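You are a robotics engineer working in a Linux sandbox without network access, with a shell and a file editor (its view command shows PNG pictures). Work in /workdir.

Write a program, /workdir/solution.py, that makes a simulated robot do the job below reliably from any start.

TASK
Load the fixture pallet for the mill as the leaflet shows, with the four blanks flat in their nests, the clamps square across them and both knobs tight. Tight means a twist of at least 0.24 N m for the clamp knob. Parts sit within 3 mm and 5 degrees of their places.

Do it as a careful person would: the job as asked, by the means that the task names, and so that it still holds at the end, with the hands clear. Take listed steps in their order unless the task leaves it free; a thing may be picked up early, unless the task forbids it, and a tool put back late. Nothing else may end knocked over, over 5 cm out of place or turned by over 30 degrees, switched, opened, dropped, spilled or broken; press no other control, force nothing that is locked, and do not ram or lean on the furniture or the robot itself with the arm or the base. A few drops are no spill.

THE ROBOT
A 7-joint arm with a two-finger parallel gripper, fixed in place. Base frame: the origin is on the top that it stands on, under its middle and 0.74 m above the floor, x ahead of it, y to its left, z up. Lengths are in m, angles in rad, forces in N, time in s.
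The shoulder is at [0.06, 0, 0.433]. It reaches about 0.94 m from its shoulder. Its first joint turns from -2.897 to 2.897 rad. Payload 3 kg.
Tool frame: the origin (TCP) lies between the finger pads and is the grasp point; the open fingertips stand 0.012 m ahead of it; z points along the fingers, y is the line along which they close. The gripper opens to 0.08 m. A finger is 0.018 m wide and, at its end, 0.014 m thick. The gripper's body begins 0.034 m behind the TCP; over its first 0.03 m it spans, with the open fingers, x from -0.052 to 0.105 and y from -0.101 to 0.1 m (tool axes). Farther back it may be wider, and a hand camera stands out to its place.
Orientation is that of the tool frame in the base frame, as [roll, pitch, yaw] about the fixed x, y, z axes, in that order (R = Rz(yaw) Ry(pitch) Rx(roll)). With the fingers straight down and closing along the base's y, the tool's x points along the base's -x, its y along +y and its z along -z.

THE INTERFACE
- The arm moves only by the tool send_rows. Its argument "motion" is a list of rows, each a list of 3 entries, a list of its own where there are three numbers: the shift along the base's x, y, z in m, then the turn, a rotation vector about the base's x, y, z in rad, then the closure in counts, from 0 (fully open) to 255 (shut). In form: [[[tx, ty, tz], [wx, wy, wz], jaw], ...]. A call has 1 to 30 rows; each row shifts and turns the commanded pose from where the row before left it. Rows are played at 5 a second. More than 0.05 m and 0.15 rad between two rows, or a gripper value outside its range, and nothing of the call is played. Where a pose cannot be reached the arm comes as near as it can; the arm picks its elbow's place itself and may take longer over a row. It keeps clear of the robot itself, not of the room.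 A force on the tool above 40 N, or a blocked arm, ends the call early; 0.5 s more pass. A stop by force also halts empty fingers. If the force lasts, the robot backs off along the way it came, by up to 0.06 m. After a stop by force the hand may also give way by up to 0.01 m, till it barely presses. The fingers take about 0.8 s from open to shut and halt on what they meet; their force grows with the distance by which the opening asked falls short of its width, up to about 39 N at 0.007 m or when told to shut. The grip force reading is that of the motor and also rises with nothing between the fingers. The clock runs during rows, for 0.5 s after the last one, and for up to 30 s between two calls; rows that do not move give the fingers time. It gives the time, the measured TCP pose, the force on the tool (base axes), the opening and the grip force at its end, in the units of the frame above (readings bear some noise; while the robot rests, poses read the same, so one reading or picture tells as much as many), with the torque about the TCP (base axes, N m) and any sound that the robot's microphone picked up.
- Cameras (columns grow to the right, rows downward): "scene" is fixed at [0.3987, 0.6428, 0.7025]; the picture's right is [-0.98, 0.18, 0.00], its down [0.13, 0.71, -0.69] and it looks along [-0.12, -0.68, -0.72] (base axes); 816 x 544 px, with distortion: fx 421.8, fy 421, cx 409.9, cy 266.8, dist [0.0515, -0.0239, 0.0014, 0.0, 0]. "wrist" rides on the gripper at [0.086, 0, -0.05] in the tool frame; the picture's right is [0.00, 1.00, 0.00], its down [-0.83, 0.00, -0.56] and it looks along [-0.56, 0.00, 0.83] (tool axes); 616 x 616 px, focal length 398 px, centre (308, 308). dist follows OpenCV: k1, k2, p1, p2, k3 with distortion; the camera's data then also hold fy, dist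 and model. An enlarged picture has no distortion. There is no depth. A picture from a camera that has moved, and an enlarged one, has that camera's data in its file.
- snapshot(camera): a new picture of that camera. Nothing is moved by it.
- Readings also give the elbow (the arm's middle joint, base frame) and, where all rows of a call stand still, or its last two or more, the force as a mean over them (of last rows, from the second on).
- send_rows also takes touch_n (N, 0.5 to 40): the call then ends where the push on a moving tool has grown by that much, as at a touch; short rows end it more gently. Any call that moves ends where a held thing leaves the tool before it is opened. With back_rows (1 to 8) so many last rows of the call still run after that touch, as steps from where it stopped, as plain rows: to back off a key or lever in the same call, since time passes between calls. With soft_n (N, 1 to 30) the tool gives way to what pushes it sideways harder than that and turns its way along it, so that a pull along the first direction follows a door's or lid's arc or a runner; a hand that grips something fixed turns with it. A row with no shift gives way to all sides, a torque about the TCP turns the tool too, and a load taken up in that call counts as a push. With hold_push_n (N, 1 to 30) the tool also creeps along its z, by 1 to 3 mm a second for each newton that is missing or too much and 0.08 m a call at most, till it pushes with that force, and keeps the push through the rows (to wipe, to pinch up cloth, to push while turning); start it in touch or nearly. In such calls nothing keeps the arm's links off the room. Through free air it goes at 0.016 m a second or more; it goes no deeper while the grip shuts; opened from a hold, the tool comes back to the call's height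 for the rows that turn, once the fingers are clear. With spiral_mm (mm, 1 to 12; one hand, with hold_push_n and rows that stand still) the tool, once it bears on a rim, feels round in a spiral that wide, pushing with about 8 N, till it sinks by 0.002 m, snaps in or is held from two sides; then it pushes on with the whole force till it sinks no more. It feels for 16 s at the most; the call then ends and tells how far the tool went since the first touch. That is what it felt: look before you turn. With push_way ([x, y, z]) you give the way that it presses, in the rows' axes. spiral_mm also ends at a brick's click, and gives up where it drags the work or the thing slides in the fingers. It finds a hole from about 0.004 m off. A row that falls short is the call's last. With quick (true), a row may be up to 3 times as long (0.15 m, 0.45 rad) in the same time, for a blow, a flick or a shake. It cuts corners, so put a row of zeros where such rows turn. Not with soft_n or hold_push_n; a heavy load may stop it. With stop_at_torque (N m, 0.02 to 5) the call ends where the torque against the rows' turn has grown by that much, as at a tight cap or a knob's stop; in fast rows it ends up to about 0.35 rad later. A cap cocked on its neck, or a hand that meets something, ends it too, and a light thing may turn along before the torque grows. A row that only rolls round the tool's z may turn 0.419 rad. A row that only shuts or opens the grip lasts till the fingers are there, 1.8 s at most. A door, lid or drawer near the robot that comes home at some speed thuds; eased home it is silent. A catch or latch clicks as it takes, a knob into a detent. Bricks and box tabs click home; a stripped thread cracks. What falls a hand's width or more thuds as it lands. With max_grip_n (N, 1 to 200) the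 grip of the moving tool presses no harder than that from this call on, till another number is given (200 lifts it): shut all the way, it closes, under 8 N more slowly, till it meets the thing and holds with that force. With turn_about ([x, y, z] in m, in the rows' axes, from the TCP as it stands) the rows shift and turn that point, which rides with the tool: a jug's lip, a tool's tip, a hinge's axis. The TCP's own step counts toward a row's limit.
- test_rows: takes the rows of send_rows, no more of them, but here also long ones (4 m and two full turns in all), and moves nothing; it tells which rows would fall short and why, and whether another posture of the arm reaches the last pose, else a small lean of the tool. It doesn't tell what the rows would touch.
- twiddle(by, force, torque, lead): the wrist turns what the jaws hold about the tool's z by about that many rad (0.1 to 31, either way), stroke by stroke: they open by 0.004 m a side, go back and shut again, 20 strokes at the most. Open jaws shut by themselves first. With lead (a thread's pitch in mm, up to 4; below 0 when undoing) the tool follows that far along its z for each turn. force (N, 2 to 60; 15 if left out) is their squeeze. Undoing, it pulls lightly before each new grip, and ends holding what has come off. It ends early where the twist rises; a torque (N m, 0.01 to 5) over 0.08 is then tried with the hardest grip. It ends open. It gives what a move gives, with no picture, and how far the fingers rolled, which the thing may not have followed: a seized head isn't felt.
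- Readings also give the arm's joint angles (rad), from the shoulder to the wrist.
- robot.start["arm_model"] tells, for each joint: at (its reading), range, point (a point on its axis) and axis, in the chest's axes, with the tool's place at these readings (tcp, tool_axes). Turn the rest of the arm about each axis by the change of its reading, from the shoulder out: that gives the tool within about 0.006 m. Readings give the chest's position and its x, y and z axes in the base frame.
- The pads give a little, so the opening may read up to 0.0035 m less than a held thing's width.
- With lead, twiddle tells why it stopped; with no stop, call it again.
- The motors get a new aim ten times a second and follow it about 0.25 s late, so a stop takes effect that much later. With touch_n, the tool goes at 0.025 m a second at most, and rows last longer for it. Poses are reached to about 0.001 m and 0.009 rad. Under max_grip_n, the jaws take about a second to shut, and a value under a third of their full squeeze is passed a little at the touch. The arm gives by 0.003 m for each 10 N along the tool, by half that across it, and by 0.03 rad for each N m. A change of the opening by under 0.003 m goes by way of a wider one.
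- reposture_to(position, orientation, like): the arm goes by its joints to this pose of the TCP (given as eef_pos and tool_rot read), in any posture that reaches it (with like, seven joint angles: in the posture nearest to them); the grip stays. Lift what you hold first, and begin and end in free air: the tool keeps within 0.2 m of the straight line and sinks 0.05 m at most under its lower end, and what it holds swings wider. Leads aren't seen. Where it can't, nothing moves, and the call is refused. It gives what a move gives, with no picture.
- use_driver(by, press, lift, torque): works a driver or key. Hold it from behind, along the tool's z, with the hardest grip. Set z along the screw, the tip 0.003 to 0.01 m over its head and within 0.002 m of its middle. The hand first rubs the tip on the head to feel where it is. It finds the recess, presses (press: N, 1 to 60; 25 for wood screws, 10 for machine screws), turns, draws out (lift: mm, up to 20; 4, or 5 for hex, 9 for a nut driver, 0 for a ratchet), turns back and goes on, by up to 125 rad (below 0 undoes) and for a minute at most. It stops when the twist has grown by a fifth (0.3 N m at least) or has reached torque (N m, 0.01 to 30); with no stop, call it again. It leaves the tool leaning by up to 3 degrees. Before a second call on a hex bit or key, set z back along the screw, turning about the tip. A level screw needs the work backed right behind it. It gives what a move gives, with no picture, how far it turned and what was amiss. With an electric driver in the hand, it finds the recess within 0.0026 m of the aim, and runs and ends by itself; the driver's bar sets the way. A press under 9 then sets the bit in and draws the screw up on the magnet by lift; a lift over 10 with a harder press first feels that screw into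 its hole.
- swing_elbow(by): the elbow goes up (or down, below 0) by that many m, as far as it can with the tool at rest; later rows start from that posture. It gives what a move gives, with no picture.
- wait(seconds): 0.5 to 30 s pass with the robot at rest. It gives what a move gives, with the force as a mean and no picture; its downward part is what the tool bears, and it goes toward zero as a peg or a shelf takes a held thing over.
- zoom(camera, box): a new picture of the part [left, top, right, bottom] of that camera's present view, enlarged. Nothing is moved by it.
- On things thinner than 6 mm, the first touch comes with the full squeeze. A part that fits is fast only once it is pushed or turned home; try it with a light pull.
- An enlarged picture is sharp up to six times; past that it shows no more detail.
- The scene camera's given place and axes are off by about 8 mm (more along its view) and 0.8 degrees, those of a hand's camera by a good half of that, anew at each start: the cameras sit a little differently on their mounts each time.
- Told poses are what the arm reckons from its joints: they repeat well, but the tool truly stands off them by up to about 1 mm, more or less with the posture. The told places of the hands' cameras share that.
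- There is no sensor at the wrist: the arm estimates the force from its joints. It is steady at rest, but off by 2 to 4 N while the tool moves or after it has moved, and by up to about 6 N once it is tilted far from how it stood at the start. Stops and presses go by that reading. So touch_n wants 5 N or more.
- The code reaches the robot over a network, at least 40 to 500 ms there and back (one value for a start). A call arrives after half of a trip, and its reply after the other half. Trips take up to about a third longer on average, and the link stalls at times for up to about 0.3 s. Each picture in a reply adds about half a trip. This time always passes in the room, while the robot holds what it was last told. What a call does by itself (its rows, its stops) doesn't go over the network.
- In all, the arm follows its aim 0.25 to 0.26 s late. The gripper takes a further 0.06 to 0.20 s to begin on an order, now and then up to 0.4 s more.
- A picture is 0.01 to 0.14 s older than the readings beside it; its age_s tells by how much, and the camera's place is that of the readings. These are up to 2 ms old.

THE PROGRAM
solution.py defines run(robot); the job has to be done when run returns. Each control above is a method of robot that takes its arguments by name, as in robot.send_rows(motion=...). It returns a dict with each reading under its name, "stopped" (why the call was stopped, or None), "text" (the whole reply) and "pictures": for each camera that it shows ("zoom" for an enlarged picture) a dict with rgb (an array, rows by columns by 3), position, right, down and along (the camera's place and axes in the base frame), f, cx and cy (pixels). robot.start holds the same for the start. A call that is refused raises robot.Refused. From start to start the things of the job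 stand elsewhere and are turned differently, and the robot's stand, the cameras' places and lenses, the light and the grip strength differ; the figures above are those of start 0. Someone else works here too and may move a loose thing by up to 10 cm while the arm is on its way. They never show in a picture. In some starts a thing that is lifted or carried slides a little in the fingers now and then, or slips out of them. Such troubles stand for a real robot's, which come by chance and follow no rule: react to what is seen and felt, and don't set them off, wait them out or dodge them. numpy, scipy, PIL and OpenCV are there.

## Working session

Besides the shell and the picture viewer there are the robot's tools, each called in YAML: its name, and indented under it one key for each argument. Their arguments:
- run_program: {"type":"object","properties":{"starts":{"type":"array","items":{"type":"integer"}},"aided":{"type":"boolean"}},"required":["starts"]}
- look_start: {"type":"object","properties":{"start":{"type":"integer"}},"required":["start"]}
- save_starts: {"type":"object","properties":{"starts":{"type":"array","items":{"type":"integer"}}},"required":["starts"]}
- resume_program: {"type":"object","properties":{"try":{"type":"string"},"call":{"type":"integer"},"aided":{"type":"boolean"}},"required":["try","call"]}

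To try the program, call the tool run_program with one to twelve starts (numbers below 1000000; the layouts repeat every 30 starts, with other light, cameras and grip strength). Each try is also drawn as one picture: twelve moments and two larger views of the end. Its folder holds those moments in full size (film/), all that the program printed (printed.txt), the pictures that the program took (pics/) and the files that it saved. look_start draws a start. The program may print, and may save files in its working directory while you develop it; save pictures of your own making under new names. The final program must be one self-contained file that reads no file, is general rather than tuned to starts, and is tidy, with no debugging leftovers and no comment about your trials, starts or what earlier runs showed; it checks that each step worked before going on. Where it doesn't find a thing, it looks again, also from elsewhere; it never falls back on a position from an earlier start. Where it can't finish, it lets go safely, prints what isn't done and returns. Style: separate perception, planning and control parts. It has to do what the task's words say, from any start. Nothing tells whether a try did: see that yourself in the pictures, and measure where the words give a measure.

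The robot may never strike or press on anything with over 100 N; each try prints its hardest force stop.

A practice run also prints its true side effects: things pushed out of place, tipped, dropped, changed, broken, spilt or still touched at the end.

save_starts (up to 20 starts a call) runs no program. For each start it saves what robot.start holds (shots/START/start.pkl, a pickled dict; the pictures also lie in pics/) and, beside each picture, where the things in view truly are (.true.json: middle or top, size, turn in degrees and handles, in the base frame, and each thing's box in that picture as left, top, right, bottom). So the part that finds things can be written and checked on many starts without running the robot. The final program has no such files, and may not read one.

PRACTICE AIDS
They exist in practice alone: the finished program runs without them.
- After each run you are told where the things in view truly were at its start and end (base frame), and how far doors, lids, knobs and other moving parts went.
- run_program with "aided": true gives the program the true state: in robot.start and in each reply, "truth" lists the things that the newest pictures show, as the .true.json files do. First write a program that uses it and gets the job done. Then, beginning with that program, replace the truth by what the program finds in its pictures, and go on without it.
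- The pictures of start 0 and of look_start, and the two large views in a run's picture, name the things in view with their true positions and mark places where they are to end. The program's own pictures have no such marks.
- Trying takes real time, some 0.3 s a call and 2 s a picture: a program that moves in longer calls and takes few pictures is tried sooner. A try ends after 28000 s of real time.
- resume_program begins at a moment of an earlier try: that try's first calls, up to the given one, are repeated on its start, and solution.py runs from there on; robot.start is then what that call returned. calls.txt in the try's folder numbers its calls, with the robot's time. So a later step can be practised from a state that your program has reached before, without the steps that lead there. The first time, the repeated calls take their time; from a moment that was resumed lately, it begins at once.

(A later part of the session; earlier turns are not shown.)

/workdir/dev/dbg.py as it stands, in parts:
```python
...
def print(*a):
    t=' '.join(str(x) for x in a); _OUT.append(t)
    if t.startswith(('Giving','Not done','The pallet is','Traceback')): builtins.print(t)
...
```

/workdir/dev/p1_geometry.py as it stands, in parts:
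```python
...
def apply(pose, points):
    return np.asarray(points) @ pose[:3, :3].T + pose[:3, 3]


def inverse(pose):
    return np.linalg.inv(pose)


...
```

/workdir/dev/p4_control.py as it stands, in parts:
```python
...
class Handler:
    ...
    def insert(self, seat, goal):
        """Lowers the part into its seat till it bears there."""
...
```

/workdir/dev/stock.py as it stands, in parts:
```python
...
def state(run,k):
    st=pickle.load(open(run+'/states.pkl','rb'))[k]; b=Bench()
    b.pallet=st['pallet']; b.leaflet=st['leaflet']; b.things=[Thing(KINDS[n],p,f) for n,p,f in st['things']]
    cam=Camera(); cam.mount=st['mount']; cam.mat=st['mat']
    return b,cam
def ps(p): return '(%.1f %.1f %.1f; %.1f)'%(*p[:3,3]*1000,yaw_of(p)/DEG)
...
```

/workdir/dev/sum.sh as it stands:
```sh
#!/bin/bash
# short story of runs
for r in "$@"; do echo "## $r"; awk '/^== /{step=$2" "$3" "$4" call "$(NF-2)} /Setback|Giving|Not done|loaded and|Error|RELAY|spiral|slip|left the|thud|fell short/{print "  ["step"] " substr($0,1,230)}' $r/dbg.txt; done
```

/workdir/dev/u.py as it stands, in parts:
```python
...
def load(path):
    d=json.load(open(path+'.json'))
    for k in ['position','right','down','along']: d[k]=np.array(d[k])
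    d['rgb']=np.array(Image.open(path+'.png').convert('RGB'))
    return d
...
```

run_program:
  starts: [0,1,3,4,5,6]

```text
start 0: the program ran to its end; ended at 946 s after 308 calls; force stops 0; side effects: none; picture: runs/012_start0/film.png
truly, at the start (base frame, m): nest bar middle [0.418, 0.021, 0.009], turned -45.0 degrees; nest bar middle [0.475, -0.134, 0.009], turned 139.0 degrees; bar blank middle [0.758, 0.452, 0.018], turned -155.0 degrees; bar blank middle [0.785, 0.394, 0.018], turned -155.0 degrees; bar blank middle [0.812, 0.336, 0.018], turned -155.0 degrees; bar blank middle [0.839, 0.278, 0.018], turned -155.0 degrees; dowel pin middle [0.542, 0.341, 0.019], turned -161.0 degrees; dowel pin middle [0.504, 0.328, 0.019], turned -161.0 degrees; dowel pin middle [0.467, 0.315, 0.019], turned -161.0 degrees; dowel pin middle [0.429, 0.301, 0.019], turned -161.0 degrees; setting post middle [0.401, 0.231, 0.019], turned -112.0 degrees; bridge clamp middle [0.24, 0.152, 0.007], turned -144.0 degrees; thrust collar middle [0.429, 0.17, 0.005], turned -150.0 degrees; bridge clamp middle [0.277, -0.068, 0.007], turned -112.0 degrees; thrust collar middle [0.357, 0.164, 0.005], turned -143.0 degrees; clamp knob middle [0.32, 0.024, 0.011], turned -163.0 degrees
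truly, at the end (base frame, m): nest bar middle [0.52, 0.187, 0.029], turned 44.0 degrees; nest bar middle [0.622, 0.083, 0.029], turned -135.0 degrees; bar blank middle [0.641, 0.204, 0.038], turned 134.0 degrees; bar blank middle [0.542, 0.107, 0.038], turned 134.0 degrees; bar blank middle [0.501, 0.067, 0.038], turned 134.0 degrees; bar blank middle [0.599, 0.163, 0.038], turned 134.0 degrees; dowel pin middle [0.613, 0.278, 0.02], turned -166.0 degrees; dowel pin middle [0.427, 0.096, 0.02], turned -180.0 degrees; dowel pin middle [0.529, -0.008, 0.02], turned 135.0 degrees; dowel pin middle [0.715, 0.174, 0.02], turned 178.0 degrees; setting post middle [0.571, 0.135, 0.031], turned -128.0 degrees; bridge clamp middle [0.522, 0.086, 0.051], turned 44.0 degrees; thrust collar middle [0.522, 0.087, 0.063], turned -75.0 degrees; bridge clamp middle [0.621, 0.183, 0.051], turned -136.0 degrees; thrust collar middle [0.621, 0.183, 0.063], turned -129.0 degrees; clamp knob middle [0.522, 0.086, 0.079], turned -111.0 degrees
The pallet is loaded and both knobs are tight.

start 1: the program ran to its end; ended at 424 s after 190 calls; force stops 0; side effects: none; picture: runs/012_start1/film.png
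truly, at the start (base frame, m): nest bar middle [0.375, 0.034, 0.009], turned -40.0 degrees; nest bar middle [0.388, -0.056, 0.009], turned 135.0 degrees; bar blank middle [0.655, 0.487, 0.018], turned -138.0 degrees; bar blank middle [0.698, 0.44, 0.018], turned -138.0 degrees; bar blank middle [0.741, 0.393, 0.018], turned -138.0 degrees; bar blank middle [0.784, 0.346, 0.018], turned -138.0 degrees; dowel pin middle [0.559, 0.37, 0.019], turned -117.0 degrees; dowel pin middle [0.541, 0.334, 0.019], turned -117.0 degrees; dowel pin middle [0.522, 0.298, 0.019], turned -117.0 degrees; dowel pin middle [0.504, 0.263, 0.019], turned -117.0 degrees; setting post middle [0.436, 0.248, 0.019], turned -161.0 degrees; bridge clamp middle [0.186, 0.051, 0.007], turned -105.0 degrees; thrust collar middle [0.375, 0.182, 0.005], turned -139.0 degrees; bridge clamp middle [0.233, -0.017, 0.007], turned -139.0 degrees; thrust collar middle [0.429, 0.187, 0.005], turned -153.0 degrees; clamp knob middle [0.342, -0.116, 0.011], turned -173.0 degrees
truly, at the end (base frame, m): nest bar middle [0.375, 0.034, 0.009], turned -40.0 degrees; nest bar middle [0.388, -0.056, 0.009], turned 135.0 degrees; bar blank middle [0.655, 0.487, 0.018], turned -138.0 degrees; bar blank middle [0.698, 0.44, 0.018], turned -138.0 degrees; bar blank middle [0.741, 0.393, 0.018], turned -138.0 degrees; bar blank middle [0.784, 0.346, 0.018], turned -138.0 degrees; dowel pin middle [0.716, 0.175, 0.02], turned 180.0 degrees; dowel pin middle [0.429, 0.093, 0.02], turned -135.0 degrees; dowel pin middle [0.614, 0.278, 0.02], turned -119.0 degrees; dowel pin middle [0.415, 0.082, 0.025], turned -1.0 degrees; setting post middle [0.436, 0.248, 0.019], turned -161.0 degrees; bridge clamp middle [0.186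, 0.051, 0.007], turned -105.0 degrees; thrust collar middle [0.375, 0.182, 0.005], turned -139.0 degrees; bridge clamp middle [0.233, -0.017, 0.007], turned -139.0 degrees; thrust collar middle [0.429, 0.187, 0.005], turned -153.0 degrees; clamp knob middle [0.342, -0.116, 0.011], turned -173.0 degrees
Giving up: the dowel pin could not be fitted.
Not done: 1 x dowel pin, 2 x nest bar, 1 x setting post, 4 x blank, 2 x bridge clamp, 2 x thrust collar, 2 x clamp knob.

start 3: the program ran to its end; ended at 1136 s after 391 calls; force stops 0; side effects: none; picture: runs/012_start3/film.png
truly, at the start (base frame, m): nest bar middle [0.414, -0.008, 0.009], turned -49.0 degrees; nest bar middle [0.401, -0.083, 0.009], turned 138.0 degrees; bar blank middle [0.703, 0.448, 0.018], turned -138.0 degrees; bar blank middle [0.745, 0.401, 0.018], turned -138.0 degrees; bar blank middle [0.788, 0.354, 0.018], turned -138.0 degrees; bar blank middle [0.831, 0.306, 0.018], turned -138.0 degrees; dowel pin middle [0.554, 0.323, 0.019], turned -164.0 degrees; dowel pin middle [0.515, 0.311, 0.019], turned -164.0 degrees; dowel pin middle [0.477, 0.3, 0.019], turned -164.0 degrees; dowel pin middle [0.438, 0.289, 0.019], turned -164.0 degrees; setting post middle [0.437, 0.204, 0.019], turned -116.0 degrees; bridge clamp middle [0.223, 0.128, 0.007], turned -114.0 degrees; thrust collar middle [0.37, 0.186, 0.005], turned -122.0 degrees; bridge clamp middle [0.194, 0.003, 0.007], turned -147.0 degrees; thrust collar middle [0.344, 0.242, 0.005], turned -113.0 degrees; clamp knob middle [0.268, -0.101, 0.011], turned -159.0 degrees
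truly, at the end (base frame, m): nest bar middle [0.623, 0.082, 0.029], turned -135.0 degrees; nest bar middle [0.521, 0.186, 0.029], turned 45.0 degrees; bar blank middle [0.502, 0.066, 0.038], turned 135.0 degrees; bar blank middle [0.543, 0.107, 0.038], turned 135.0 degrees; bar blank middle [0.599, 0.163, 0.038], turned 135.0 degrees; bar blank middle [0.641, 0.204, 0.038], turned 135.0 degrees; dowel pin middle [0.613, 0.277, 0.02], turned -165.0 degrees; dowel pin middle [0.428, 0.094, 0.02], turned 176.0 degrees; dowel pin middle [0.531, -0.009, 0.02], turned 134.0 degrees; dowel pin middle [0.716, 0.174, 0.02], turned 179.0 degrees; setting post middle [0.572, 0.134, 0.031], turned -132.0 degrees; bridge clamp middle [0.522, 0.086, 0.051], turned -135.0 degrees; thrust collar middle [0.524, 0.086, 0.063], turned -93.0 degrees; bridge clamp middle [0.622, 0.183, 0.051], turned -135.0 degrees; thrust collar middle [0.621, 0.183, 0.063], turned -114.0 degrees; clamp knob middle [0.523, 0.086, 0.079], turned -72.0 degrees
The pallet is loaded and both knobs are tight.

start 4: the program ran to its end; ended at 544 s after 258 calls; force stops 0; side effects: none; picture: runs/012_start4/film.png
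truly, at the start (base frame, m): nest bar middle [0.421, -0.006, 0.009], turned -41.0 degrees; nest bar middle [0.387, -0.062, 0.009], turned 138.0 degrees; bar blank middle [0.71, 0.414, 0.018], turned -140.0 degrees; bar blank middle [0.751, 0.365, 0.018], turned -140.0 degrees; bar blank middle [0.792, 0.317, 0.018], turned -140.0 degrees; bar blank middle [0.834, 0.268, 0.018], turned -140.0 degrees; dowel pin middle [0.527, 0.371, 0.019], turned -122.0 degrees; dowel pin middle [0.506, 0.337, 0.019], turned -122.0 degrees; dowel pin middle [0.484, 0.303, 0.019], turned -122.0 degrees; dowel pin middle [0.463, 0.27, 0.019], turned -122.0 degrees; setting post middle [0.417, 0.245, 0.019], turned -149.0 degrees; bridge clamp middle [0.195, -0.009, 0.007], turned -131.0 degrees; thrust collar middle [0.4, 0.198, 0.005], turned -118.0 degrees; bridge clamp middle [0.274, -0.062, 0.007], turned -117.0 degrees; thrust collar middle [0.333, 0.198, 0.005], turned -127.0 degrees; clamp knob middle [0.336, -0.107, 0.011], turned -161.0 degrees
truly, at the end (base frame, m): nest bar middle [0.521, 0.186, 0.029], turned 45.0 degrees; nest bar middle [0.624, 0.082, 0.029], turned -135.0 degrees; bar blank middle [0.502, 0.065, 0.038], turned 135.0 degrees; bar blank middle [0.544, 0.106, 0.038], turned 135.0 degrees; bar blank middle [0.601, 0.161, 0.038], turned 135.0 degrees; bar blank middle [0.643, 0.202, 0.038], turned 135.0 degrees; dowel pin middle [0.614, 0.277, 0.02], turned -146.0 degrees; dowel pin middle [0.429, 0.094, 0.02], turned -146.0 degrees; setting post middle [0.572, 0.134, 0.031], turned -164.0 degrees; bridge clamp middle [0.192, -0.011, 0.007], turned -160.0 degrees; thrust collar middle [0.4, 0.198, 0.005], turned -118.0 degrees; bridge clamp middle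 [0.621, 0.183, 0.051], turned -135.0 degrees; thrust collar middle [0.333, 0.198, 0.005], turned -127.0 degrees; clamp knob middle [0.336, -0.107, 0.011], turned -161.0 degrees; clamp knob middle [0.388, -0.154, 0.011], turned -152.0 degrees; fixture pallet middle [0.572, 0.134, 0.038], turned -135.0 degrees
Giving up: the bridge clamp could not be fitted.
Not done: 1 x bridge clamp, 2 x thrust collar, 2 x clamp knob.

start 5: the program ran to its end; ended at 1007 s after 346 calls; force stops 1, the hardest at 40 N; side effects: none; picture: runs/012_start5/film.png
truly, at the start (base frame, m): nest bar middle [0.441, -0.022, 0.009], turned -51.0 degrees; nest bar middle [0.377, -0.04, 0.009], turned 135.0 degrees; bar blank middle [0.66, 0.467, 0.018], turned -133.0 degrees; bar blank middle [0.707, 0.424, 0.018], turned -133.0 degrees; bar blank middle [0.754, 0.38, 0.018], turned -133.0 degrees; bar blank middle [0.801, 0.337, 0.018], turned -133.0 degrees; dowel pin middle [0.482, 0.335, 0.019], turned -135.0 degrees; dowel pin middle [0.454, 0.306, 0.019], turned -135.0 degrees; dowel pin middle [0.425, 0.278, 0.019], turned -135.0 degrees; dowel pin middle [0.397, 0.25, 0.019], turned -135.0 degrees; setting post middle [0.493, 0.256, 0.019], turned -131.0 degrees; bridge clamp middle [0.223, -0.047, 0.007], turned -145.0 degrees; thrust collar middle [0.418, 0.172, 0.005], turned -154.0 degrees; bridge clamp middle [0.25, -0.105, 0.007], turned -124.0 degrees; thrust collar middle [0.343, 0.218, 0.005], turned -168.0 degrees; clamp knob middle [0.354, -0.098, 0.011], turned -138.0 degrees
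truly, at the end (base frame, m): nest bar middle [0.521, 0.186, 0.029], turned 45.0 degrees; nest bar middle [0.623, 0.082, 0.029], turned -135.0 degrees; bar blank middle [0.503, 0.065, 0.038], turned 135.0 degrees; bar blank middle [0.544, 0.106, 0.038], turned 135.0 degrees; bar blank middle [0.6, 0.163, 0.038], turned 135.0 degrees; bar blank middle [0.642, 0.204, 0.038], turned 134.0 degrees; dowel pin middle [0.531, -0.009, 0.02], turned 169.0 degrees; dowel pin middle [0.429, 0.094, 0.02], turned -150.0 degrees; setting post middle [0.573, 0.134, 0.031], turned -146.0 degrees; bridge clamp middle [0.523, 0.086, 0.051], turned -135.0 degrees; thrust collar middle [0.524, 0.086, 0.063], turned -79.0 degrees; bridge clamp middle [0.621, 0.183, 0.051], turned -135.0 degrees; thrust collar middle [0.621, 0.183, 0.063], turned -169.0 degrees; clamp knob middle [0.523, 0.085, 0.079], turned -74.0 degrees; clamp knob middle [0.621, 0.183, 0.079], turned -58.0 degrees; fixture pallet middle [0.572, 0.134, 0.038], turned -135.0 degrees
Giving up: the clamp knob could not be fitted.
Not done: 1 x clamp knob.

start 6: the program ran to its end; ended at 1053 s after 346 calls; force stops 0; side effects: none; picture: runs/012_start6/film.png
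truly, at the start (base frame, m): nest bar middle [0.422, -0.009, 0.009], turned -51.0 degrees; nest bar middle [0.377, -0.054, 0.009], turned 138.0 degrees; bar blank middle [0.628, 0.466, 0.018], turned -132.0 degrees; bar blank middle [0.675, 0.423, 0.018], turned -132.0 degrees; bar blank middle [0.723, 0.381, 0.018], turned -132.0 degrees; bar blank middle [0.77, 0.339, 0.018], turned -132.0 degrees; dowel pin middle [0.552, 0.348, 0.019], turned -143.0 degrees; dowel pin middle [0.52, 0.324, 0.019], turned -143.0 degrees; dowel pin middle [0.488, 0.3, 0.019], turned -143.0 degrees; dowel pin middle [0.456, 0.276, 0.019], turned -143.0 degrees; setting post middle [0.413, 0.227, 0.019], turned -162.0 degrees; bridge clamp middle [0.193, 0.094, 0.007], turned -131.0 degrees; thrust collar middle [0.362, 0.202, 0.005], turned -137.0 degrees; bridge clamp middle [0.224, -0.064, 0.007], turned -160.0 degrees; thrust collar middle [0.39, 0.144, 0.005], turned -120.0 degrees; clamp knob middle [0.302, -0.106, 0.011], turned -151.0 degrees
truly, at the end (base frame, m): nest bar middle [0.521, 0.186, 0.029], turned 45.0 degrees; nest bar middle [0.624, 0.083, 0.029], turned -135.0 degrees; bar blank middle [0.504, 0.065, 0.038], turned 135.0 degrees; bar blank middle [0.544, 0.106, 0.038], turned 135.0 degrees; bar blank middle [0.601, 0.163, 0.038], turned 135.0 degrees; bar blank middle [0.642, 0.204, 0.038], turned 135.0 degrees; dowel pin middle [0.429, 0.093, 0.02], turned -166.0 degrees; dowel pin middle [0.613, 0.278, 0.02], turned -148.0 degrees; dowel pin middle [0.532, -0.009, 0.02], turned 146.0 degrees; setting post middle [0.573, 0.134, 0.031], turned -177.0 degrees; bridge clamp middle [0.524, 0.085, 0.051], turned -135.0 degrees; thrust collar middle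 [0.622, 0.184, 0.063], turned -137.0 degrees; bridge clamp middle [0.622, 0.183, 0.051], turned -135.0 degrees; thrust collar middle [0.524, 0.086, 0.063], turned -75.0 degrees; clamp knob middle [0.524, 0.086, 0.079], turned -82.0 degrees; clamp knob middle [0.621, 0.183, 0.079], turned -73.0 degrees
The pallet is loaded and both knobs are tight.
```

```bash
cd /workdir/runs; ../dev/sum.sh 012_start* | cut -c1-220
```

```text
## 012_start0
  [16 clamp knob call 289] The pallet is loaded and both knobs are tight.
## 012_start1
  [1 dowel pin call 40]       [49] t131 send_rows {} [427.7  94.3  65.3] F [-0.7, -0.4, 0.6] M [0.19, 0.11, 0.02] w0.0 ['stopped in row 23: the held thing left the tool; the commanded pose is now the measured one']
  [1 dowel pin call 40] Setback: the dowel pin is not in the fingers.
  [3 dowel pin call 89] Setback: no loose dowel pin was found.
  [3 dowel pin call 89] Setback: no loose dowel pin was found.
  [3 dowel pin call 89] Setback: no loose dowel pin was found.
  [3 dowel pin call 89] Setback: no loose dowel pin was found.
  [3 dowel pin call 89] Setback: no loose dowel pin was found.
  [3 dowel pin call 89] Setback: no loose dowel pin was found.
  [3 dowel pin call 89] Setback: no loose dowel pin was found.
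  [3 dowel pin call 89] Setback: no loose dowel pin was found.
  [3 dowel pin call 89] Setback: no loose dowel pin was found.
  [3 dowel pin call 89] Setback: no loose dowel pin was found.
  [3 dowel pin call 89] Giving up: the dowel pin could not be fitted.
  [3 dowel pin call 89] Not done: 1 x dowel pin, 2 x nest bar, 1 x setting post, 4 x blank, 2 x bridge clamp, 2 x thrust collar, 2 x clamp knob.
## 012_start3
  [4 nest bar call 91] Setback: the nest bar is not between the fingers as it should be.
  [4 nest bar call 91] Setback: the nest bar is not where it was.
  [5 nest bar call 123] Setback: the nest bar is not between the fingers as it should be.
  [5 nest bar call 123] Setback: the nest bar is not between the fingers as it should be.
  [11 bridge clamp call 257]   pick (193.7 2.6 0.2; 33.7 lean 0.0) hold [26.    0.   17.99] turn 27 tilt 35 skew 0 open 34 cost 5.0 RELAY
  [12 bridge clamp call 291]   pick (222.1 127.4 0.2; 66.4 lean 0.0) hold [ 0.    0.   17.99] turn 0 tilt 35 skew -28 open 54 cost 9.1 RELAY
  [16 clamp knob call 372] The pallet is loaded and both knobs are tight.
## 012_start4
  [2 dowel pin call 57]       [73] t184 send_rows {'hold_push_n': 12, 'spiral_mm': 3, 'push_way': [0, 0, -1]} [715.  172.9  35. ] F [-1.1, -0.9, 1.2] M [0.04, 0.12, -0.11] w8.7 ['the tool went since the first touch: [-0.
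  [7 blank -98.0 call 142]       [157] t358 send_rows {'hold_push_n': 12, 'spiral_mm': 3, 'push_way': [0, 0, -1]} [476.2  92.5  48.8] F [-0.3, -1.4, -2.9] M [0.12, 0.03, 0.05] w37.5 ['the tool went since the first touch:
  [12 bridge clamp call 233]   pick (195.2 -8.3 0.3; 48.8 lean 0.0) hold [ 0.    0.   17.91] turn 24 tilt 43 skew -28 open 57 cost 10.1 RELAY
  [12 bridge clamp call 233] Setback: the arm was stopped on its way: fell short.
  [12 bridge clamp call 233] Setback: the arm was stopped on its way: fell short.
  [12 bridge clamp call 233] Setback: the arm was stopped on its way: fell short.
  [12 bridge clamp call 233] Setback: the arm was stopped on its way: fell short.
  [12 bridge clamp call 233] Setback: the arm was stopped on its way: fell short.
  [12 bridge clamp call 233] Setback: the arm was stopped on its way: fell short.
  [12 bridge clamp call 233] Setback: the arm was stopped on its way: fell short.
  [12 bridge clamp call 233] Setback: the arm was stopped on its way: fell short.
  [12 bridge clamp call 233] Setback: the arm was stopped on its way: fell short.
  [12 bridge clamp call 233] Setback: the arm was stopped on its way: fell short.
  [12 bridge clamp call 233] Giving up: the bridge clamp could not be fitted.
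  [12 bridge clamp call 233] Not done: 1 x bridge clamp, 2 x thrust collar, 2 x clamp knob.
## 012_start5
  [11 bridge clamp call 205]   pick (251.1 -105.6 0.4; 55.9 lean 0.0) hold [ 0.    0.   16.92] turn 85 tilt 15 skew 0 open 34 cost 2.7 RELAY
  [12 bridge clamp call 237]   pick (223.3 -47.1 0.4; 35.7 lean 0.0) hold [26.    0.   16.92] turn 46 tilt 15 skew 0 open 34 cost 3.8 RELAY
  [16 clamp knob call 319] Setback: the clamp knob did not screw down tight.
  [16 clamp knob call 319] Setback: the arm was stopped on its way: fell short.
  [16 clamp knob call 319] Setback: the arm was stopped on its way: fell short.
  [16 clamp knob call 319] Setback: the arm was stopped on its way: fell short.
  [16 clamp knob call 319] Setback: the arm was stopped on its way: fell short.
  [16 clamp knob call 319] Setback: the arm was stopped on its way: fell short.
  [16 clamp knob call 319] Setback: the arm was stopped on its way: fell short.
  [16 clamp knob call 319] Setback: the arm was stopped on its way: fell short.
  [16 clamp knob call 319] Setback: the arm was stopped on its way: fell short.
  [16 clamp knob call 319] Setback: the arm was stopped on its way: fell short.
  [16 clamp knob call 319] Giving up: the clamp knob could not be fitted.
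  [16 clamp knob call 319] Not done: 1 x clamp knob.
## 012_start6
  [11 bridge clamp call 210]   pick (224.6 -64.8 0.4; 19.7 lean 0.0) hold [26.    0.   16.92] turn 36 tilt 15 skew 0 open 34 cost 3.4 RELAY
  [12 bridge clamp call 240]   pick (193.5 93.7 0.4; 49.6 lean 0.0) hold [ 0.    0.   17.91] turn -13 tilt 43 skew -28 open 57 cost 10.1 RELAY
  [16 clamp knob call 324] The pallet is loaded and both knobs are tight.
```

```bash
cd /workdir/runs; sed -n '/^== 12/,$p' 012_start4/dbg.txt | head -16 | cut -c1-260; echo; sed -n '/^== 15/,$p' 012_start5/dbg.txt | head -26 | cut -c1-330; cat > ../dev/calls.py <<'P'
import pickle,sys,numpy as np
np.set_printoptions(precision=2,suppress=True,linewidth=220)
L=pickle.load(open(f'/workdir/runs/{sys.argv[1]}/log.pkl','rb'))
for f in L[int(sys.argv[2]):int(sys.argv[3])+1]:
    if 'eef_pos' in f: print(f['n'],f['tag'],'t%.0f'%f['t'],np.round(np.array(f['eef_pos'])*1000,1),np.round(np.degrees(f['tool_rot'])),'w%.1f'%(f['grip_width']*1000),'F',f['ft_force'],'q',np.array(f['joint angles']),len(f['kw'].get('motion',[])),(f.get('stopped') or '')[:70])
    else: print(f['n'],f['tag'],str(f.get('would fall short') or '')[:150])
P
python3 ../dev/calls.py 012_start4 233 250
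```

```text
== 12 bridge clamp -69.0 0 call 233 cpu 71
  pick (195.2 -8.3 0.3; 48.8 lean 0.0) hold [ 0.    0.   17.91] turn 24 tilt 43 skew -28 open 57 cost 10.1 RELAY
    fit #62 bridge clamp d [-0.9  -1.24  0.  ] [0.   0.   0.05] s0.81 n156
    fit #63 bridge clamp d [-2.87 -0.64  0.  ] [-0.    0.   -0.49] s0.92 n106
      [243] t524 send_rows {} [194.7 -10.2  35.1] F [-1.5, 0.8, -1.4] M [-0.05, -0.21, 0.03] w23.6 ["out of reach, approached as far as the arm can: row 5 (row 5: the arm would meet the robot's body; short by 0.003 m and 0.0 rad)"]
    held w23.6 load [-10.73  -0.39  15.23] q [ 1.07  0.84 -0.48  2.77  0.95  0.64 -0.82]
      [244] t525 send_rows {} [194.8 -10.3  35.1] F [-1.6, 0.9, -1.3] M [-0.05, -0.2, 0.04] w23.6 ["out of reach, approached as far as the arm can: row 1 (row 1: the arm would meet the robot's body; short by 0.007 m and 0.0 rad)"]
Setback: the arm was stopped on its way: fell short.
      [245] t526 send_rows {} [194.8 -10.3  35.1] F [-1.4, 0.8, -1.3] M [-0.05, -0.19, 0.02] w23.6 ["out of reach, approached as far as the arm can: row 1 (row 1: the arm would meet the robot's body; short by 0.007 m and 0.0 rad)"]
Setback: the arm was stopped on its way: fell short.
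      [246] t527 send_rows {} [194.8 -10.3  35.1] F [-1.6, 0.6, -1.1] M [-0.02, -0.22, 0.02] w23.6 ["out of reach, approached as far as the arm can: row 1 (row 1: the arm would meet the robot's body; short by 0.007 m and 0.0 rad)"]
Setback: the arm was stopped on its way: fell short.
      [247] t528 send_rows {} [194.8 -10.3  35.1] F [-1.7, 0.8, -1.4] M [-0.04, -0.2, 0.04] w23.6 ["out of reach, approached as far as the arm can: row 1 (row 1: the arm would meet the robot's body; short by 0.007 m and 0.0 rad)"]
Setback: the arm was stopped on its way: fell short.
      [248] t529 send_rows {} [194.8 -10.3  35.1] F [-1.4, 0.8, -1.2] M [-0.05, -0.18, 0.02] w23.6 ["out of reach, approached as far as the arm can: row 1 (row 1: the arm would meet the robot's body; short by 0.007 m and 0.0 rad)"]
Setback: the arm was stopped on its way: fell short.

== 15 clamp knob 69.0 0 call 301 cpu 76
  pick (393.3 -167.8 0.4; -30.0 lean 0.0) hold [ 0.  0. 19.] turn -3 tilt 0 skew 0 open 45 cost 0.0 put turn -3
    fit #77 clamp knob d [-0.77 -0.27 -0.  ] [-0.  0. -0.] s0.74 n156
    fit #78 clamp knob d [-0.66 -0.28 -0.  ] [0. 0. 0.] s0.75 n118
    held w34.4 load [ 0.87 -0.32 19.55] q [ 0.67  0.94 -0.78  2.47  1.73  0.61 -1.1 ]
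    fit #79 clamp knob d [ 0.41 -0.01 -0.35] [0.04 0.38 0.  ] s0.73 n118
    fit #79 pallet d [-0.29 -0.27 -0.  ] [-0.  0. -0.] s0.85 n103
      [313] t636 send_rows {'touch_n': 7} [621.7 183.3  95.6] F [-0.7, -1.9, 1.5] M [0.1, 0.14, 0.21] w34.2 ['stopped in row 12: touch']
      [314] t702 twiddle {'by': 31, 'lead': 1.25, 'torque': 0.4} [621.4 183.1  91. ] F [-0.7, -0.2, 0.3] M [0.04, 0.06, 0.01] w53.2 ['fingers rolled: 18.151', 'strokes: 7']
      [315] t765 twiddle {'by': 31, 'lead': 1.25, 'torque': 0.4} [621.7 183.4  88.6] F [-0.9, -1.6, 0.8] M [0.16, 0.02, 0.08] w52.1 ['fingers rolled: 15.533', 'strokes: 6']
      [316] t807 twiddle {'by': 31, 'lead': 1.25, 'torque': 0.4} [621.  182.8  88.5] F [0.6, -0.1, 0.6] M [-0.03, 0.02, 0.16] w52.1 ['fingers rolled: 3.211', 'strokes: 5', 'stopped: the twist at the wrist rose to the torque asked for']
    fit #80 clamp knob d [-0.39 -0.43 -0.  ] [-0.  0.  0.] s0.65 n156
== 16 clamp knob -69.0 0 call 319 cpu 78
  pick (353.7 -97.9 0.4; -15.0 lean 0.0) hold [ 0.  0. 19.] turn 3 tilt 0 skew 0 open 45 cost 0.1 put turn 5
    fit #81 clamp knob d [-0.49  0.12 -0.  ] [-0.  0. -0.] s0.64 n156
    fit #82 clamp knob d [-0.52  0.39 -0.  ] [0. 0. 0.] s0.83 n132
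    held w35.3 load [ 0.73 -0.14 19.05] q [-0.32  0.63  0.01  2.8   0.05 -0.29 -0.1 ]
    fit #83 clamp knob d [ 0.44  0.02 -0.32] [0.06 0.43 0.  ] s0.75 n132
    fit #83 pallet d [-0.06  0.03  0.  ] [ 0. -0.  0.] s0.92 n153
      [331] t833 send_rows {'touch_n': 7} [523.7  85.4  94.8] F [-0.7, -2.2, 2.7] M [0.13, 0.11, 0.18] w35.3 ['stopped in row 11: touch']
      [332] t897 twiddle {'by': 31, 'lead': 1.25, 'torque': 0.4} [523.9  85.4  90.7] F [0.0, -2.3, 1.2] M [0.12, 0.34, 0.21] w54.6 ['fingers rolled: 18.326', 'strokes: 7']
      [333] t962 twiddle {'by': 31, 'lead': 1.25, 'torque': 0.4} [524.4  85.9  87.9] F [0.4, -2.0, 2.4] M [0.36, 0.23, 0.03] w54.3 ['fingers rolled: 15.708', 'strokes: 6']
      [334] t991 twiddle {'by': 31, 'lead': 1.25, 'torque': 0.4} [523.2  85.7  88.5] F [-0.1, -3.5, 1.0] M [0.52, 0.31, 0.29] w35.8 ['stopped: the force on the tool passed its limit at 40 N (the readings are from after the stop); the commanded pose is now the measured one', 'fingers rolled: 5.428', 'strokes: 3']
Setback: the clamp knob did not screw down tight.
      [337] t998 send_rows {} [526.6  84.  167. ] F [-0.7, -3.4, 2.0] M [0.32, 0.11, 0.03] w79.5 ['out of reach, approached as far as the arm can: row 8 (row 8: joint 7 at its end (1 is at the shoulder); short by 0.004 m and 0.087 rad)']
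Setback: the arm was stopped on its way: fell short.
233 snapshot 
234 send_rows t510 [484.9 -76.8 361.5] [-180.  -32.  169.] w80.0 F [-1.5, -0.5, 1.3] q [ 1.17  0.51 -1.47  2.1   0.37  1.59 -0.36] 15 
235 snapshot 
236 test_rows 
237 send_rows t515 [233.7   6.3  62.4] [ 180.  -43. -159.] w57.0 F [-1.3, -0.6, 1.6] q [ 1.17  0.76 -0.64  2.73  0.78  0.78 -0.7 ] 20 
238 snapshot 
239 send_rows t518 [208.1  -5.4  32.6] [ 180.  -43. -159.] w57.0 F [-2.3, 0.8, 2.3] q [ 1.09  0.85 -0.5   2.73  0.93  0.67 -0.8 ] 7 
240 send_rows t520 [195.5 -10.7  18.6] [ 180.  -43. -159.] w57.0 F [-1.4, 0.9, 1.8] q [ 1.04  0.9  -0.44  2.72  0.99  0.62 -0.85] 7 
241 send_rows t522 [195.3 -10.2  18.8] [ 180.  -43. -159.] w23.6 F [-2.5, 0.7, 0.5] q [ 1.04  0.89 -0.44  2.72  0.99  0.62 -0.84] 3 
242 snapshot 
243 send_rows t524 [194.7 -10.2  35.1] [ 180.  -43. -159.] w23.6 F [-1.5, 0.8, -1.4] q [ 1.07  0.84 -0.48  2.77  0.95  0.64 -0.82] 7 
244 send_rows t525 [194.8 -10.3  35.1] [ 180.  -43. -159.] w23.6 F [-1.6, 0.9, -1.3] q [ 1.07  0.84 -0.48  2.77  0.95  0.64 -0.82] 30 
245 send_rows t526 [194.8 -10.3  35.1] [ 180.  -43. -159.] w23.6 F [-1.4, 0.8, -1.3] q [ 1.07  0.84 -0.48  2.77  0.95  0.64 -0.82] 24 
246 send_rows t527 [194.8 -10.3  35.1] [ 180.  -43. -159.] w23.6 F [-1.6, 0.6, -1.1] q [ 1.07  0.84 -0.48  2.77  0.95  0.64 -0.82] 24 
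247 send_rows t528 [194.8 -10.3  35.1] [ 180.  -43. -159.] w23.6 F [-1.7, 0.8, -1.4] q [ 1.07  0.84 -0.48  2.77  0.95  0.64 -0.82] 24 
248 send_rows t529 [194.8 -10.3  35.1] [ 180.  -43. -159.] w23.6 F [-1.4, 0.8, -1.2] q [ 1.07  0.84 -0.48  2.77  0.95  0.64 -0.82] 24 
249 send_rows t530 [194.8 -10.3  35.1] [ 180.  -43. -159.] w23.6 F [-1.3, 0.6, -1.1] q [ 1.07  0.84 -0.48  2.77  0.95  0.64 -0.82] 24 
250 send_rows t531 [194.8 -10.3  35.1] [ 180.  -43. -159.] w23.6 F [-1.4, 0.9, -1.1] q [ 1.07  0.84 -0.48  2.77  0.95  0.64 -0.82] 24 
```

```bash
cd /workdir/runs; python3 ../dev/calls.py 012_start5 329 338; python3 - <<'P'
import pickle,sys
sys.path.insert(0,'/workdir/dev')
from stock import *
for r in ('012_start0','012_start1','012_start3','012_start4','012_start5','012_start6'):
    b,cam=state(r,0); c,h=b.leaflet[0]; foot=apply(c,[(0,-h[1],-h[2])])[0]; loc=apply(inverse(b.pallet),[foot,apply(c,[(h[0],-h[1],-h[2])])[0],apply(c,[(-h[0],-h[1],-h[2])])[0]])
    print(r,ps(b.pallet),np.round(loc[1:,:2]*1000).tolist())
L=pickle.load(open('012_start5/log.pkl','rb')); print(L[334]['text'])
P
grep -h twiddle 012_start[036]/dbg.txt | cut -c7-14,70-200
```

```text
329 snapshot 
330 send_rows t830 [524.4  85.8  99.7] [-180.    1. -165.] w35.3 F [-1.3, -0.9, 1.8] q [ 0.17  0.52  0.    2.43 -0.05  0.18 -0.04] 3 
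331 send_rows t833 [523.7  85.4  94.8] [-180.    1. -165.] w35.3 F [-0.7, -2.2, 2.7] q [ 0.17  0.53  0.    2.43 -0.05  0.17 -0.04] 18 stopped in row 11: the force on the tool changed by as much as was ask
332 twiddle t897 [523.9  85.4  90.7] [-180.    0.   44.] w54.6 F [0.0, -2.3, 1.2] q [ 0.72  0.62 -0.4   2.35  0.84  0.31  1.94] 0 
333 twiddle t962 [524.4  85.9  87.9] [-180.   -1.   44.] w54.3 F [0.4, -2.0, 2.4] q [ 0.68  0.62 -0.36  2.35  0.86  0.29  1.93] 0 
334 twiddle t991 [523.2  85.7  88.5] [-180.   -1.   51.] w35.8 F [-0.1, -3.5, 1.0] q [ 0.66  0.61 -0.34  2.36  0.84  0.27  1.81] 0 the force on the tool passed its limit at 40 N (the readings are from 
335 send_rows t993 [523.2  85.7  88.5] [-180.   -1.   51.] w44.5 F [-0.6, -2.3, 1.4] q [ 0.66  0.61 -0.34  2.36  0.84  0.27  1.81] 3 
336 send_rows t995 [523.   84.7 148.4] [-180.   -1.   51.] w44.5 F [-1.4, -2.2, 1.4] q [ 0.86  0.46 -0.57  2.44  0.72  0.39  1.9 ] 8 
337 send_rows t998 [526.6  84.  167. ] [-180.   -6.   17.] w79.5 F [-0.7, -3.4, 2.0] q [ 1.61  1.16 -1.3   2.4   1.58  1.04  2.07] 30 
338 send_rows t999 [526.4  83.4 167.1] [-180.   -6.   17.] w79.5 F [-0.4, -3.5, 1.8] q [ 1.6   1.16 -1.3   2.4   1.58  1.04  2.07] 28 
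012_start0 (572.6 134.1 -0.3; 44.9) [[-179.0, -199.0], [257.0, -168.0]]
012_start1 (572.9 134.2 0.7; 45.0) [[-213.0, -107.0], [389.0, -128.0]]
012_start3 (571.8 134.4 0.2; 45.1) [[-187.0, -198.0], [246.0, -145.0]]
012_start4 (572.4 133.9 0.3; 44.9) [[-232.0, -159.0], [202.0, -189.0]]
012_start5 (572.8 134.3 0.4; 45.1) [[-158.0, -193.0], [276.0, -201.0]]
012_start6 (572.5 134.2 0.4; 45.0) [[-150.0, -153.0], [293.0, -207.0]]
t: 991.1
eef_pos: [0.5232, 0.0857, 0.0885]
tool_rot: [-3.142, -0.016, 0.892]
ft_force: [-0.1, -3.5, 1.0]
moment: [0.52, 0.31, 0.29]
grip_width: 0.0358
finger_force: 14.4
joint angles: [0.66, 0.607, -0.344, 2.363, 0.836, 0.274, 1.81]
elbow: [0.2702, 0.128, 0.6479]
chest position: [0.0001, 0.0001, 0.4331]
chest axes: [[1.0, 0.0, 0.0], [0.0, 1.0, 0.0], [0.0, 0.0, 1.0]]
stops so far: 1, the hardest at 40 N
stopped: the force on the tool passed its limit at 40 N (the readings are from after the stop); the commanded pose is now the measured one
fingers rolled: 5.428
strokes: 3
[284] t6.3 182.8  91.2] F [1.1, 0.1, -0.7] M [0.17, -0.16, 0.02] w51.9 ['fingers rolled: 17.977', 'strokes: 7']
[285] t6.2 183.3  88.2] F [0.8, -1.5, -2.3] M [0.17, -0.08, -0.1] w51.9 ['fingers rolled: 15.708', 'strokes: 6']
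[286] t7.9 183.4  87.6] F [-0.3, 0.4, -2.0] M [0.11, -0.19, -0.08] w52.5 ['fingers rolled: 3.211', 'strokes: 4', 'stopped: the twist at the
[302] t8.6  85.6  89.7] F [1.5, -1.0, -1.0] M [0.26, -0.01, -0.01] w54.5 ['fingers rolled: 18.326', 'strokes: 7']
[303] t8.4  85.5  85.6] F [-0.2, -0.3, -1.2] M [0.19, -0.16, 0.11] w54.8 ['fingers rolled: 15.708', 'strokes: 6']
[304] t9.9  87.1  86.6] F [-0.2, -1.3, -2.4] M [0.26, -0.12, -0.07] w54.8 ['fingers rolled: 6.789', 'strokes: 6', 'stopped: the twist at th
[367] t8.1 183.5  91.7] F [-0.3, 0.9, -0.2] M [-0.12, -0.07, 0.18] w54.5 ['fingers rolled: 18.151', 'strokes: 7']
[368] t8.6 182.5  87.5] F [-2.0, 0.5, -0.5] M [0.02, -0.1, 0.24] w54.5 ['fingers rolled: 15.533', 'strokes: 6']
[369] t9.8 182.8  87.5] F [-2.4, 0.5, 1.2] M [0.13, -0.22, 0.04] w53.9 ['fingers rolled: 3.526', 'strokes: 4', 'stopped: the twist at the w
[385] t13.6  85.8  89.7] F [-1.9, 1.1, -0.4] M [-0.04, -0.25, 0.2] w54.5 ['fingers rolled: 18.326', 'strokes: 7']
[386] t13.3  85.5  87. ] F [-1.5, 2.5, -0.2] M [-0.31, -0.25, 0.16] w54.5 ['fingers rolled: 15.708', 'strokes: 6']
[387] t12.4  85.9  87.2] F [0.0, -1.0, -1.2] M [0.14, 0.07, 0.22] w54.8 ['fingers rolled: 6.772', 'strokes: 6', 'stopped: the twist at the 
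[319] t7.5 183.5  91.1] F [1.1, -1.6, 0.3] M [0.16, -0.03, -0.01] w54.6 ['fingers rolled: 17.977', 'strokes: 7']
[320] t7.1 183.4  88.4] F [-0.6, -1.8, -1.1] M [0.15, -0.14, 0.17] w54.6 ['fingers rolled: 15.708', 'strokes: 6']
[321] t8.6 183.2  88.4] F [-1.5, -1.8, 0.4] M [0.2, -0.2, 0.02] w54.9 ['fingers rolled: 4.59', 'strokes: 5', 'stopped: the twist at the wri
[340] t9.8  85.3  90.7] F [-0.2, -1.8, -0.2] M [0.24, -0.11, 0.1] w53.6 ['fingers rolled: 18.326', 'strokes: 7']
[341] t14.2  86.   87.7] F [-1.2, -0.3, 0.3] M [0.07, -0.17, 0.04] w53.0 ['fingers rolled: 15.708', 'strokes: 6']
[342] t13.8  84.6  87.4] F [1.1, -1.1, -0.4] M [0.1, 0.03, -0.09] w52.0 ['fingers rolled: 2.845', 'strokes: 4', 'stopped: the twist at the 
```

View /workdir/runs/012_start5/film.png

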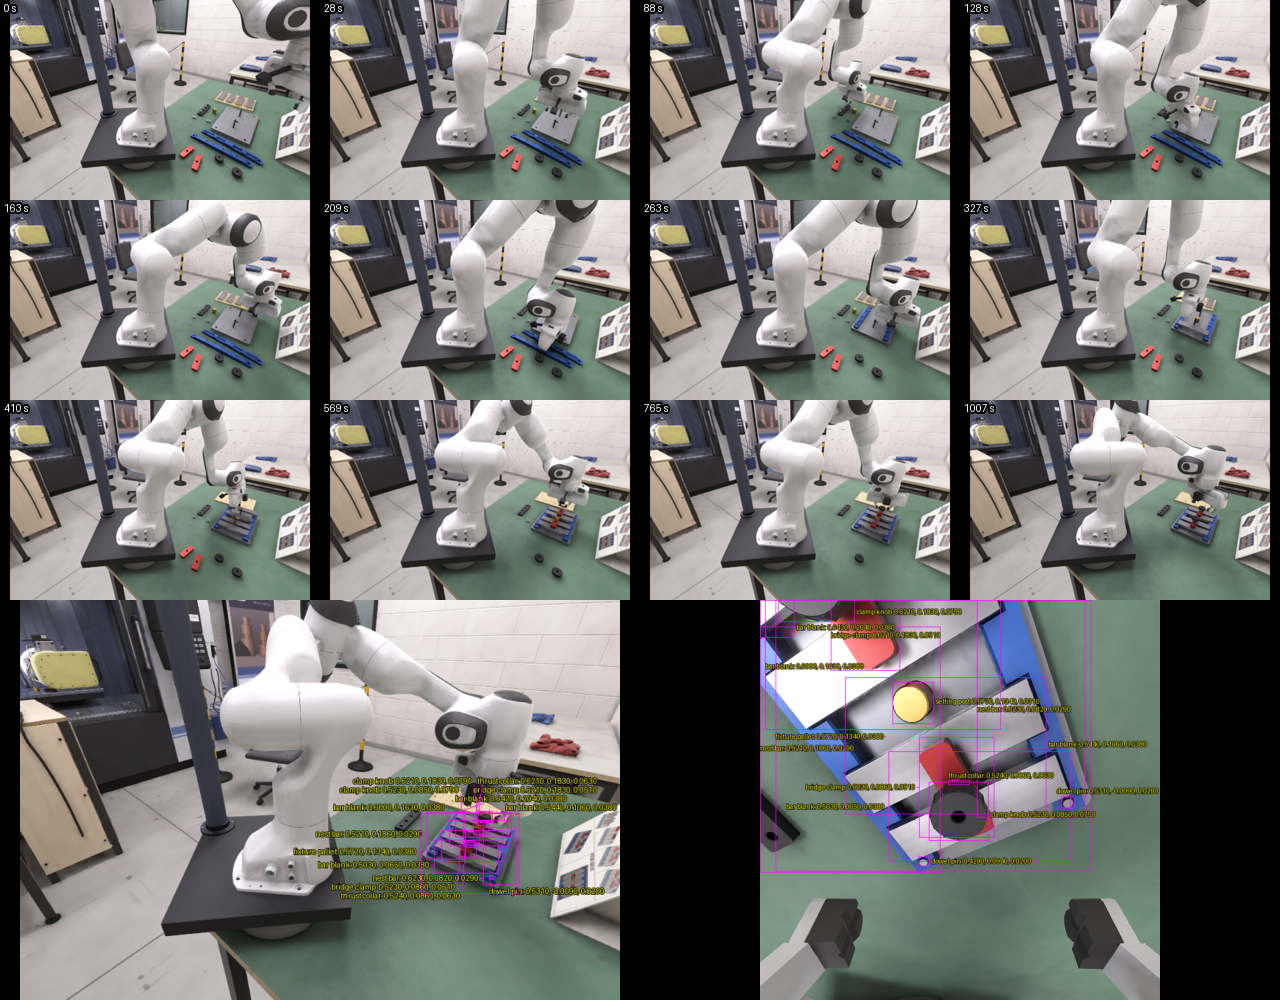

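```bash
cd /workdir/runs; sed -n '/^== 4/,/^== 6/p' 012_start3/dbg.txt | grep -v "^stock" | cut -c1-200 | head -48; sed -n '/^== 2 /,/^== 3/p;/^== 7/,/^== 8/p' 012_start4/dbg.txt | cut -c1-330
```

```text
== 4 nest bar 0 72.5 call 91 cpu 58
  pick (414.6 -7.6 0.2; -49.2 lean 0.0) hold [ 0.  0. 16.] turn -48 tilt 0 skew 0 open 31 cost 1.2 put turn 23
    fit #28 nest bar d [-0.63 -0.82 -0.  ] [-0.    0.    0.17] s0.79 n288
    fit #28 nest bar d [ 0.82  0.35 -0.  ] [-0.   -0.    0.16] s0.56 n287
    fit #29 nest bar d [ 0.49 -0.62 -0.  ] [ 0.  -0.  -0.2] s0.27 n129
Setback: the nest bar is not between the fingers as it should be.
  pick (413.9 -8.1 0.2; -49.3 lean 0.0) hold [ 0.  0. 16.] turn -48 tilt 0 skew 0 open 31 cost 1.2 put turn 23
    fit #31 nest bar d [-4.19  5.73 -0.  ] [-0.   -0.    0.93] s0.19 n284
    fit #31 nest bar d [ 4.16 -6.5   0.  ] [0.   0.   1.18] s0.27 n284
Setback: the nest bar is not where it was.
  pick (400.8 -82.9 0.2; 137.9 lean 0.0) hold [ 0.  0. 16.] turn 152 tilt 0 skew 0 open 31 cost 1.9 put turn 23
    fit #33 nest bar d [ 1.01 -0.42 -0.  ] [-0.    0.    0.17] s0.81 n289
    fit #33 nest bar d [-1.04 -0.04 -0.  ] [-0.   -0.    0.15] s0.61 n289
    fit #34 nest bar d [ 0.12 -0.88 -0.  ] [ 0.   -0.   -0.04] s0.43 n130
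    held w24.9 load [-0.27 -0.18 15.67] q [-0.16  0.66 -0.2   2.64 -0.68 -0.19 -2.06]
    fit #35 nest bar d [ 0.03  0.09 -0.44] [ 0.16  0.07 -0.08] s0.70 n131
    fit #35 pallet d [-0.41  0.38 -0.  ] [ 0.  0. -0.] s0.81 n140
      [120] t268 send_rows {'touch_n': 10} [520.3 185.8  35.6] F [-2.2, -0.4, -1.0] M [0.1, -0.29, 0.29] w24.9 ['stopped in row 19: touch']
    left -0.7 [ 0.61  0.4  -0.74]
    fit #36 nest bar d [-0.41 -0.03 -0.  ] [0.   0.   0.03] s0.69 n261
== 5 nest bar 0 -72.5 call 123 cpu 66
  pick (482.7 -54.4 0.2; -49.9 lean 0.0) hold [ 0.  0. 16.] turn 137 tilt 0 skew 0 open 31 cost 1.9 put turn 37
    fit #39 nest bar d [-0.43  0.07 -0.  ] [-0.   -0.    0.11] s0.85 n288
    fit #39 nest bar d [ 0.45 -0.7  -0.  ] [-0.    0.    0.11] s0.67 n288
    fit #40 nest bar d [-0.19  0.24 -0.  ] [ 0.    0.   -0.16] s0.27 n131
Setback: the nest bar is not between the fingers as it should be.
  pick (482.4 -54.0 0.2; -50.1 lean 0.0) hold [ 0.  0. 16.] turn 137 tilt 0 skew 0 open 31 cost 1.9 put turn 37
    fit #42 nest bar d [ 0.28  0.11 -0.  ] [-0.   -0.    0.17] s0.73 n286
    fit #42 nest bar d [-0.28 -0.74 -0.  ] [-0.    0.    0.16] s0.59 n286
    fit #43 nest bar d [-0.63  0.31 -0.  ] [ 0.    0.   -0.02] s0.32 n129
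Setback: the nest bar is not between the fingers as it should be.
  pick (482.4 -54.1 0.2; -50.1 lean 0.0) hold [ 0.  0. 16.] turn 137 tilt 0 skew 0 open 31 cost 1.9 put turn 37
    fit #45 nest bar d [-0.13  0.03 -0.  ] [-0.   -0.    0.13] s0.83 n288
    fit #45 nest bar d [-0.01 -0.66 -0.  ] [-0.    0.    0.13] s0.61 n288
    fit #46 nest bar d [ 0.33  0.04 -0.  ] [ 0.    0.   -0.08] s0.46 n128
    held w24.9 load [ 0.02 -0.1  15.37] q [-0.2   0.67  0.    2.47 -0.36 -0.   -2.11]
    fit #47 nest bar d [-0.65  0.08 -0.62] [ 0.16  0.08 -0.01] s0.59 n128
    fit #47 pallet d [ 0.03 -0.55 -0.  ] [ 0. -0. -0.] s0.78 n92
      [167] t367 send_rows {'touch_n': 10} [623.3  82.5  35.3] F [-0.6, 0.7, -1.2] M [0.15, -0.08, 0.07] w24.9 ['stopped in row 19: touch']
    left -0.9 [ 0.29  0.08 -0.92]
    fit #48 nest bar d [ 0.17  0.62 -0.  ] [ 0.   -0.   -0.05] s0.81 n260
== 6 setting post 0 0 call 170 cpu 77
== 2 dowel pin 130.0 -72.5 call 57 cpu 57
  pick (484.8 303.9 5.3; 42.6 lean 0.0) hold [ 0.   0.  28.5] turn 7 tilt 0 skew 0 open 20 cost 1.4 put turn 15
    fit #19 dowel pin d [-1.02 -0.17  0.  ] [ 0. -0.  0.] s0.63 n88
    fit #20 dowel pin d [-0.37 -0.68  0.  ] [ 0. -0. -0.] s0.61 n37
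    held w8.7 load [ 0.28 -0.23 28.96] q [ 0.66  0.71 -0.03  2.21  0.07  0.22 -0.17]
    fit #21 dowel pin d [ 0.45  0.04 -0.13] [ 0.14 -0.63 -0.  ] s0.73 n59
    fit #21 pallet d [ 0.3  -0.24 -0.  ] [ 0.  0. -0.] s0.87 n179
      [71] t176 send_rows {'touch_n': 10} [716.4 175.1  47. ] F [-1.5, -0.6, 1.9] M [0.13, 0.05, -0.02] w8.7 ['stopped in row 10: touch']
    fit #22 dowel pin d [0.44 0.12 1.78] [ 0.01 -0.61 -0.  ] s0.49 n56
    left 13.4 [ 0.38  0.27 11.57]
      [73] t184 send_rows {'hold_push_n': 12, 'spiral_mm': 3, 'push_way': [0, 0, -1]} [715.  172.9  35. ] F [-1.1, -0.9, 1.2] M [0.04, 0.12, -0.11] w8.7 ['the tool went since the first touch: [-0.0011, -0.002, -0.0002]', 'stopped in row 2: it sank and bears again, or is held from two sides; the commanded pose is now the measured
    left 1.2 [-0.62 -1.83 -0.63]
    fit #23 dowel pin d [-1.81 -1.44  0.  ] [ 0. -0.  0.] s0.55 n78
== 3 dowel pin -130.0 -72.5 call 77 cpu 58
== 7 blank -98.0 0 call 142 cpu 62
  pick (709.4 412.9 12.3; 40.1 lean 0.0) hold [-36.   0.  15.] turn 8 tilt 0 skew 0 open 44 cost 3.1 put turn -57
    fit #40 blank d [ 0.51  0.2  -0.  ] [-0.    0.    0.23] s0.84 n170
    fit #41 blank d [ 0.15 -0.86  0.  ] [0.   0.   0.13] s0.67 n107
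    held w37.5 load [-36.22  -0.86  15.28] q [ 0.58  1.18 -0.03  1.21  0.04  0.76 -0.17]
    fit #42 blank d [ 0.86  0.22 -4.9 ] [ 0.02  4.71 -0.09] s0.48 n118
    fit #42 pallet d [-0.46  0.01 -0.  ] [-0. -0. -0.] s0.70 n129
      [155] t348 send_rows {'touch_n': 10} [475.3  92.1  53.5] F [-1.2, -0.8, -2.0] M [0.1, 0.01, -0.09] w37.5 ['stopped in row 9: touch']
    fit #43 blank d [-0.43  0.17 -0.75] [0.11 0.79 0.19] s0.67 n98
    left 3.1 [-0.52  0.06  4.02]
      [157] t358 send_rows {'hold_push_n': 12, 'spiral_mm': 3, 'push_way': [0, 0, -1]} [476.2  92.5  48.8] F [-0.3, -1.4, -2.9] M [0.12, 0.03, 0.05] w37.5 ['the tool went since the first touch: [0.0007, 0.0006, -0.0046]', 'stopped in row 2: it sank and bears again, or is held from two sides; the commanded pose is now the measure
      [158] t360 send_rows {'touch_n': 10} [476.4  92.4  48.6] F [-0.4, -0.5, -1.5] M [0.01, -0.01, 0.15] w37.5 ['stopped in row 3: touch']
    left -0.6 [ 0.58  0.36 -0.88]
    fit #44 blank d [-1.6   0.29 -0.  ] [-0.   -0.   -0.27] s0.98 n146
== 8 blank -40.0 0 call 161 cpu 65
```

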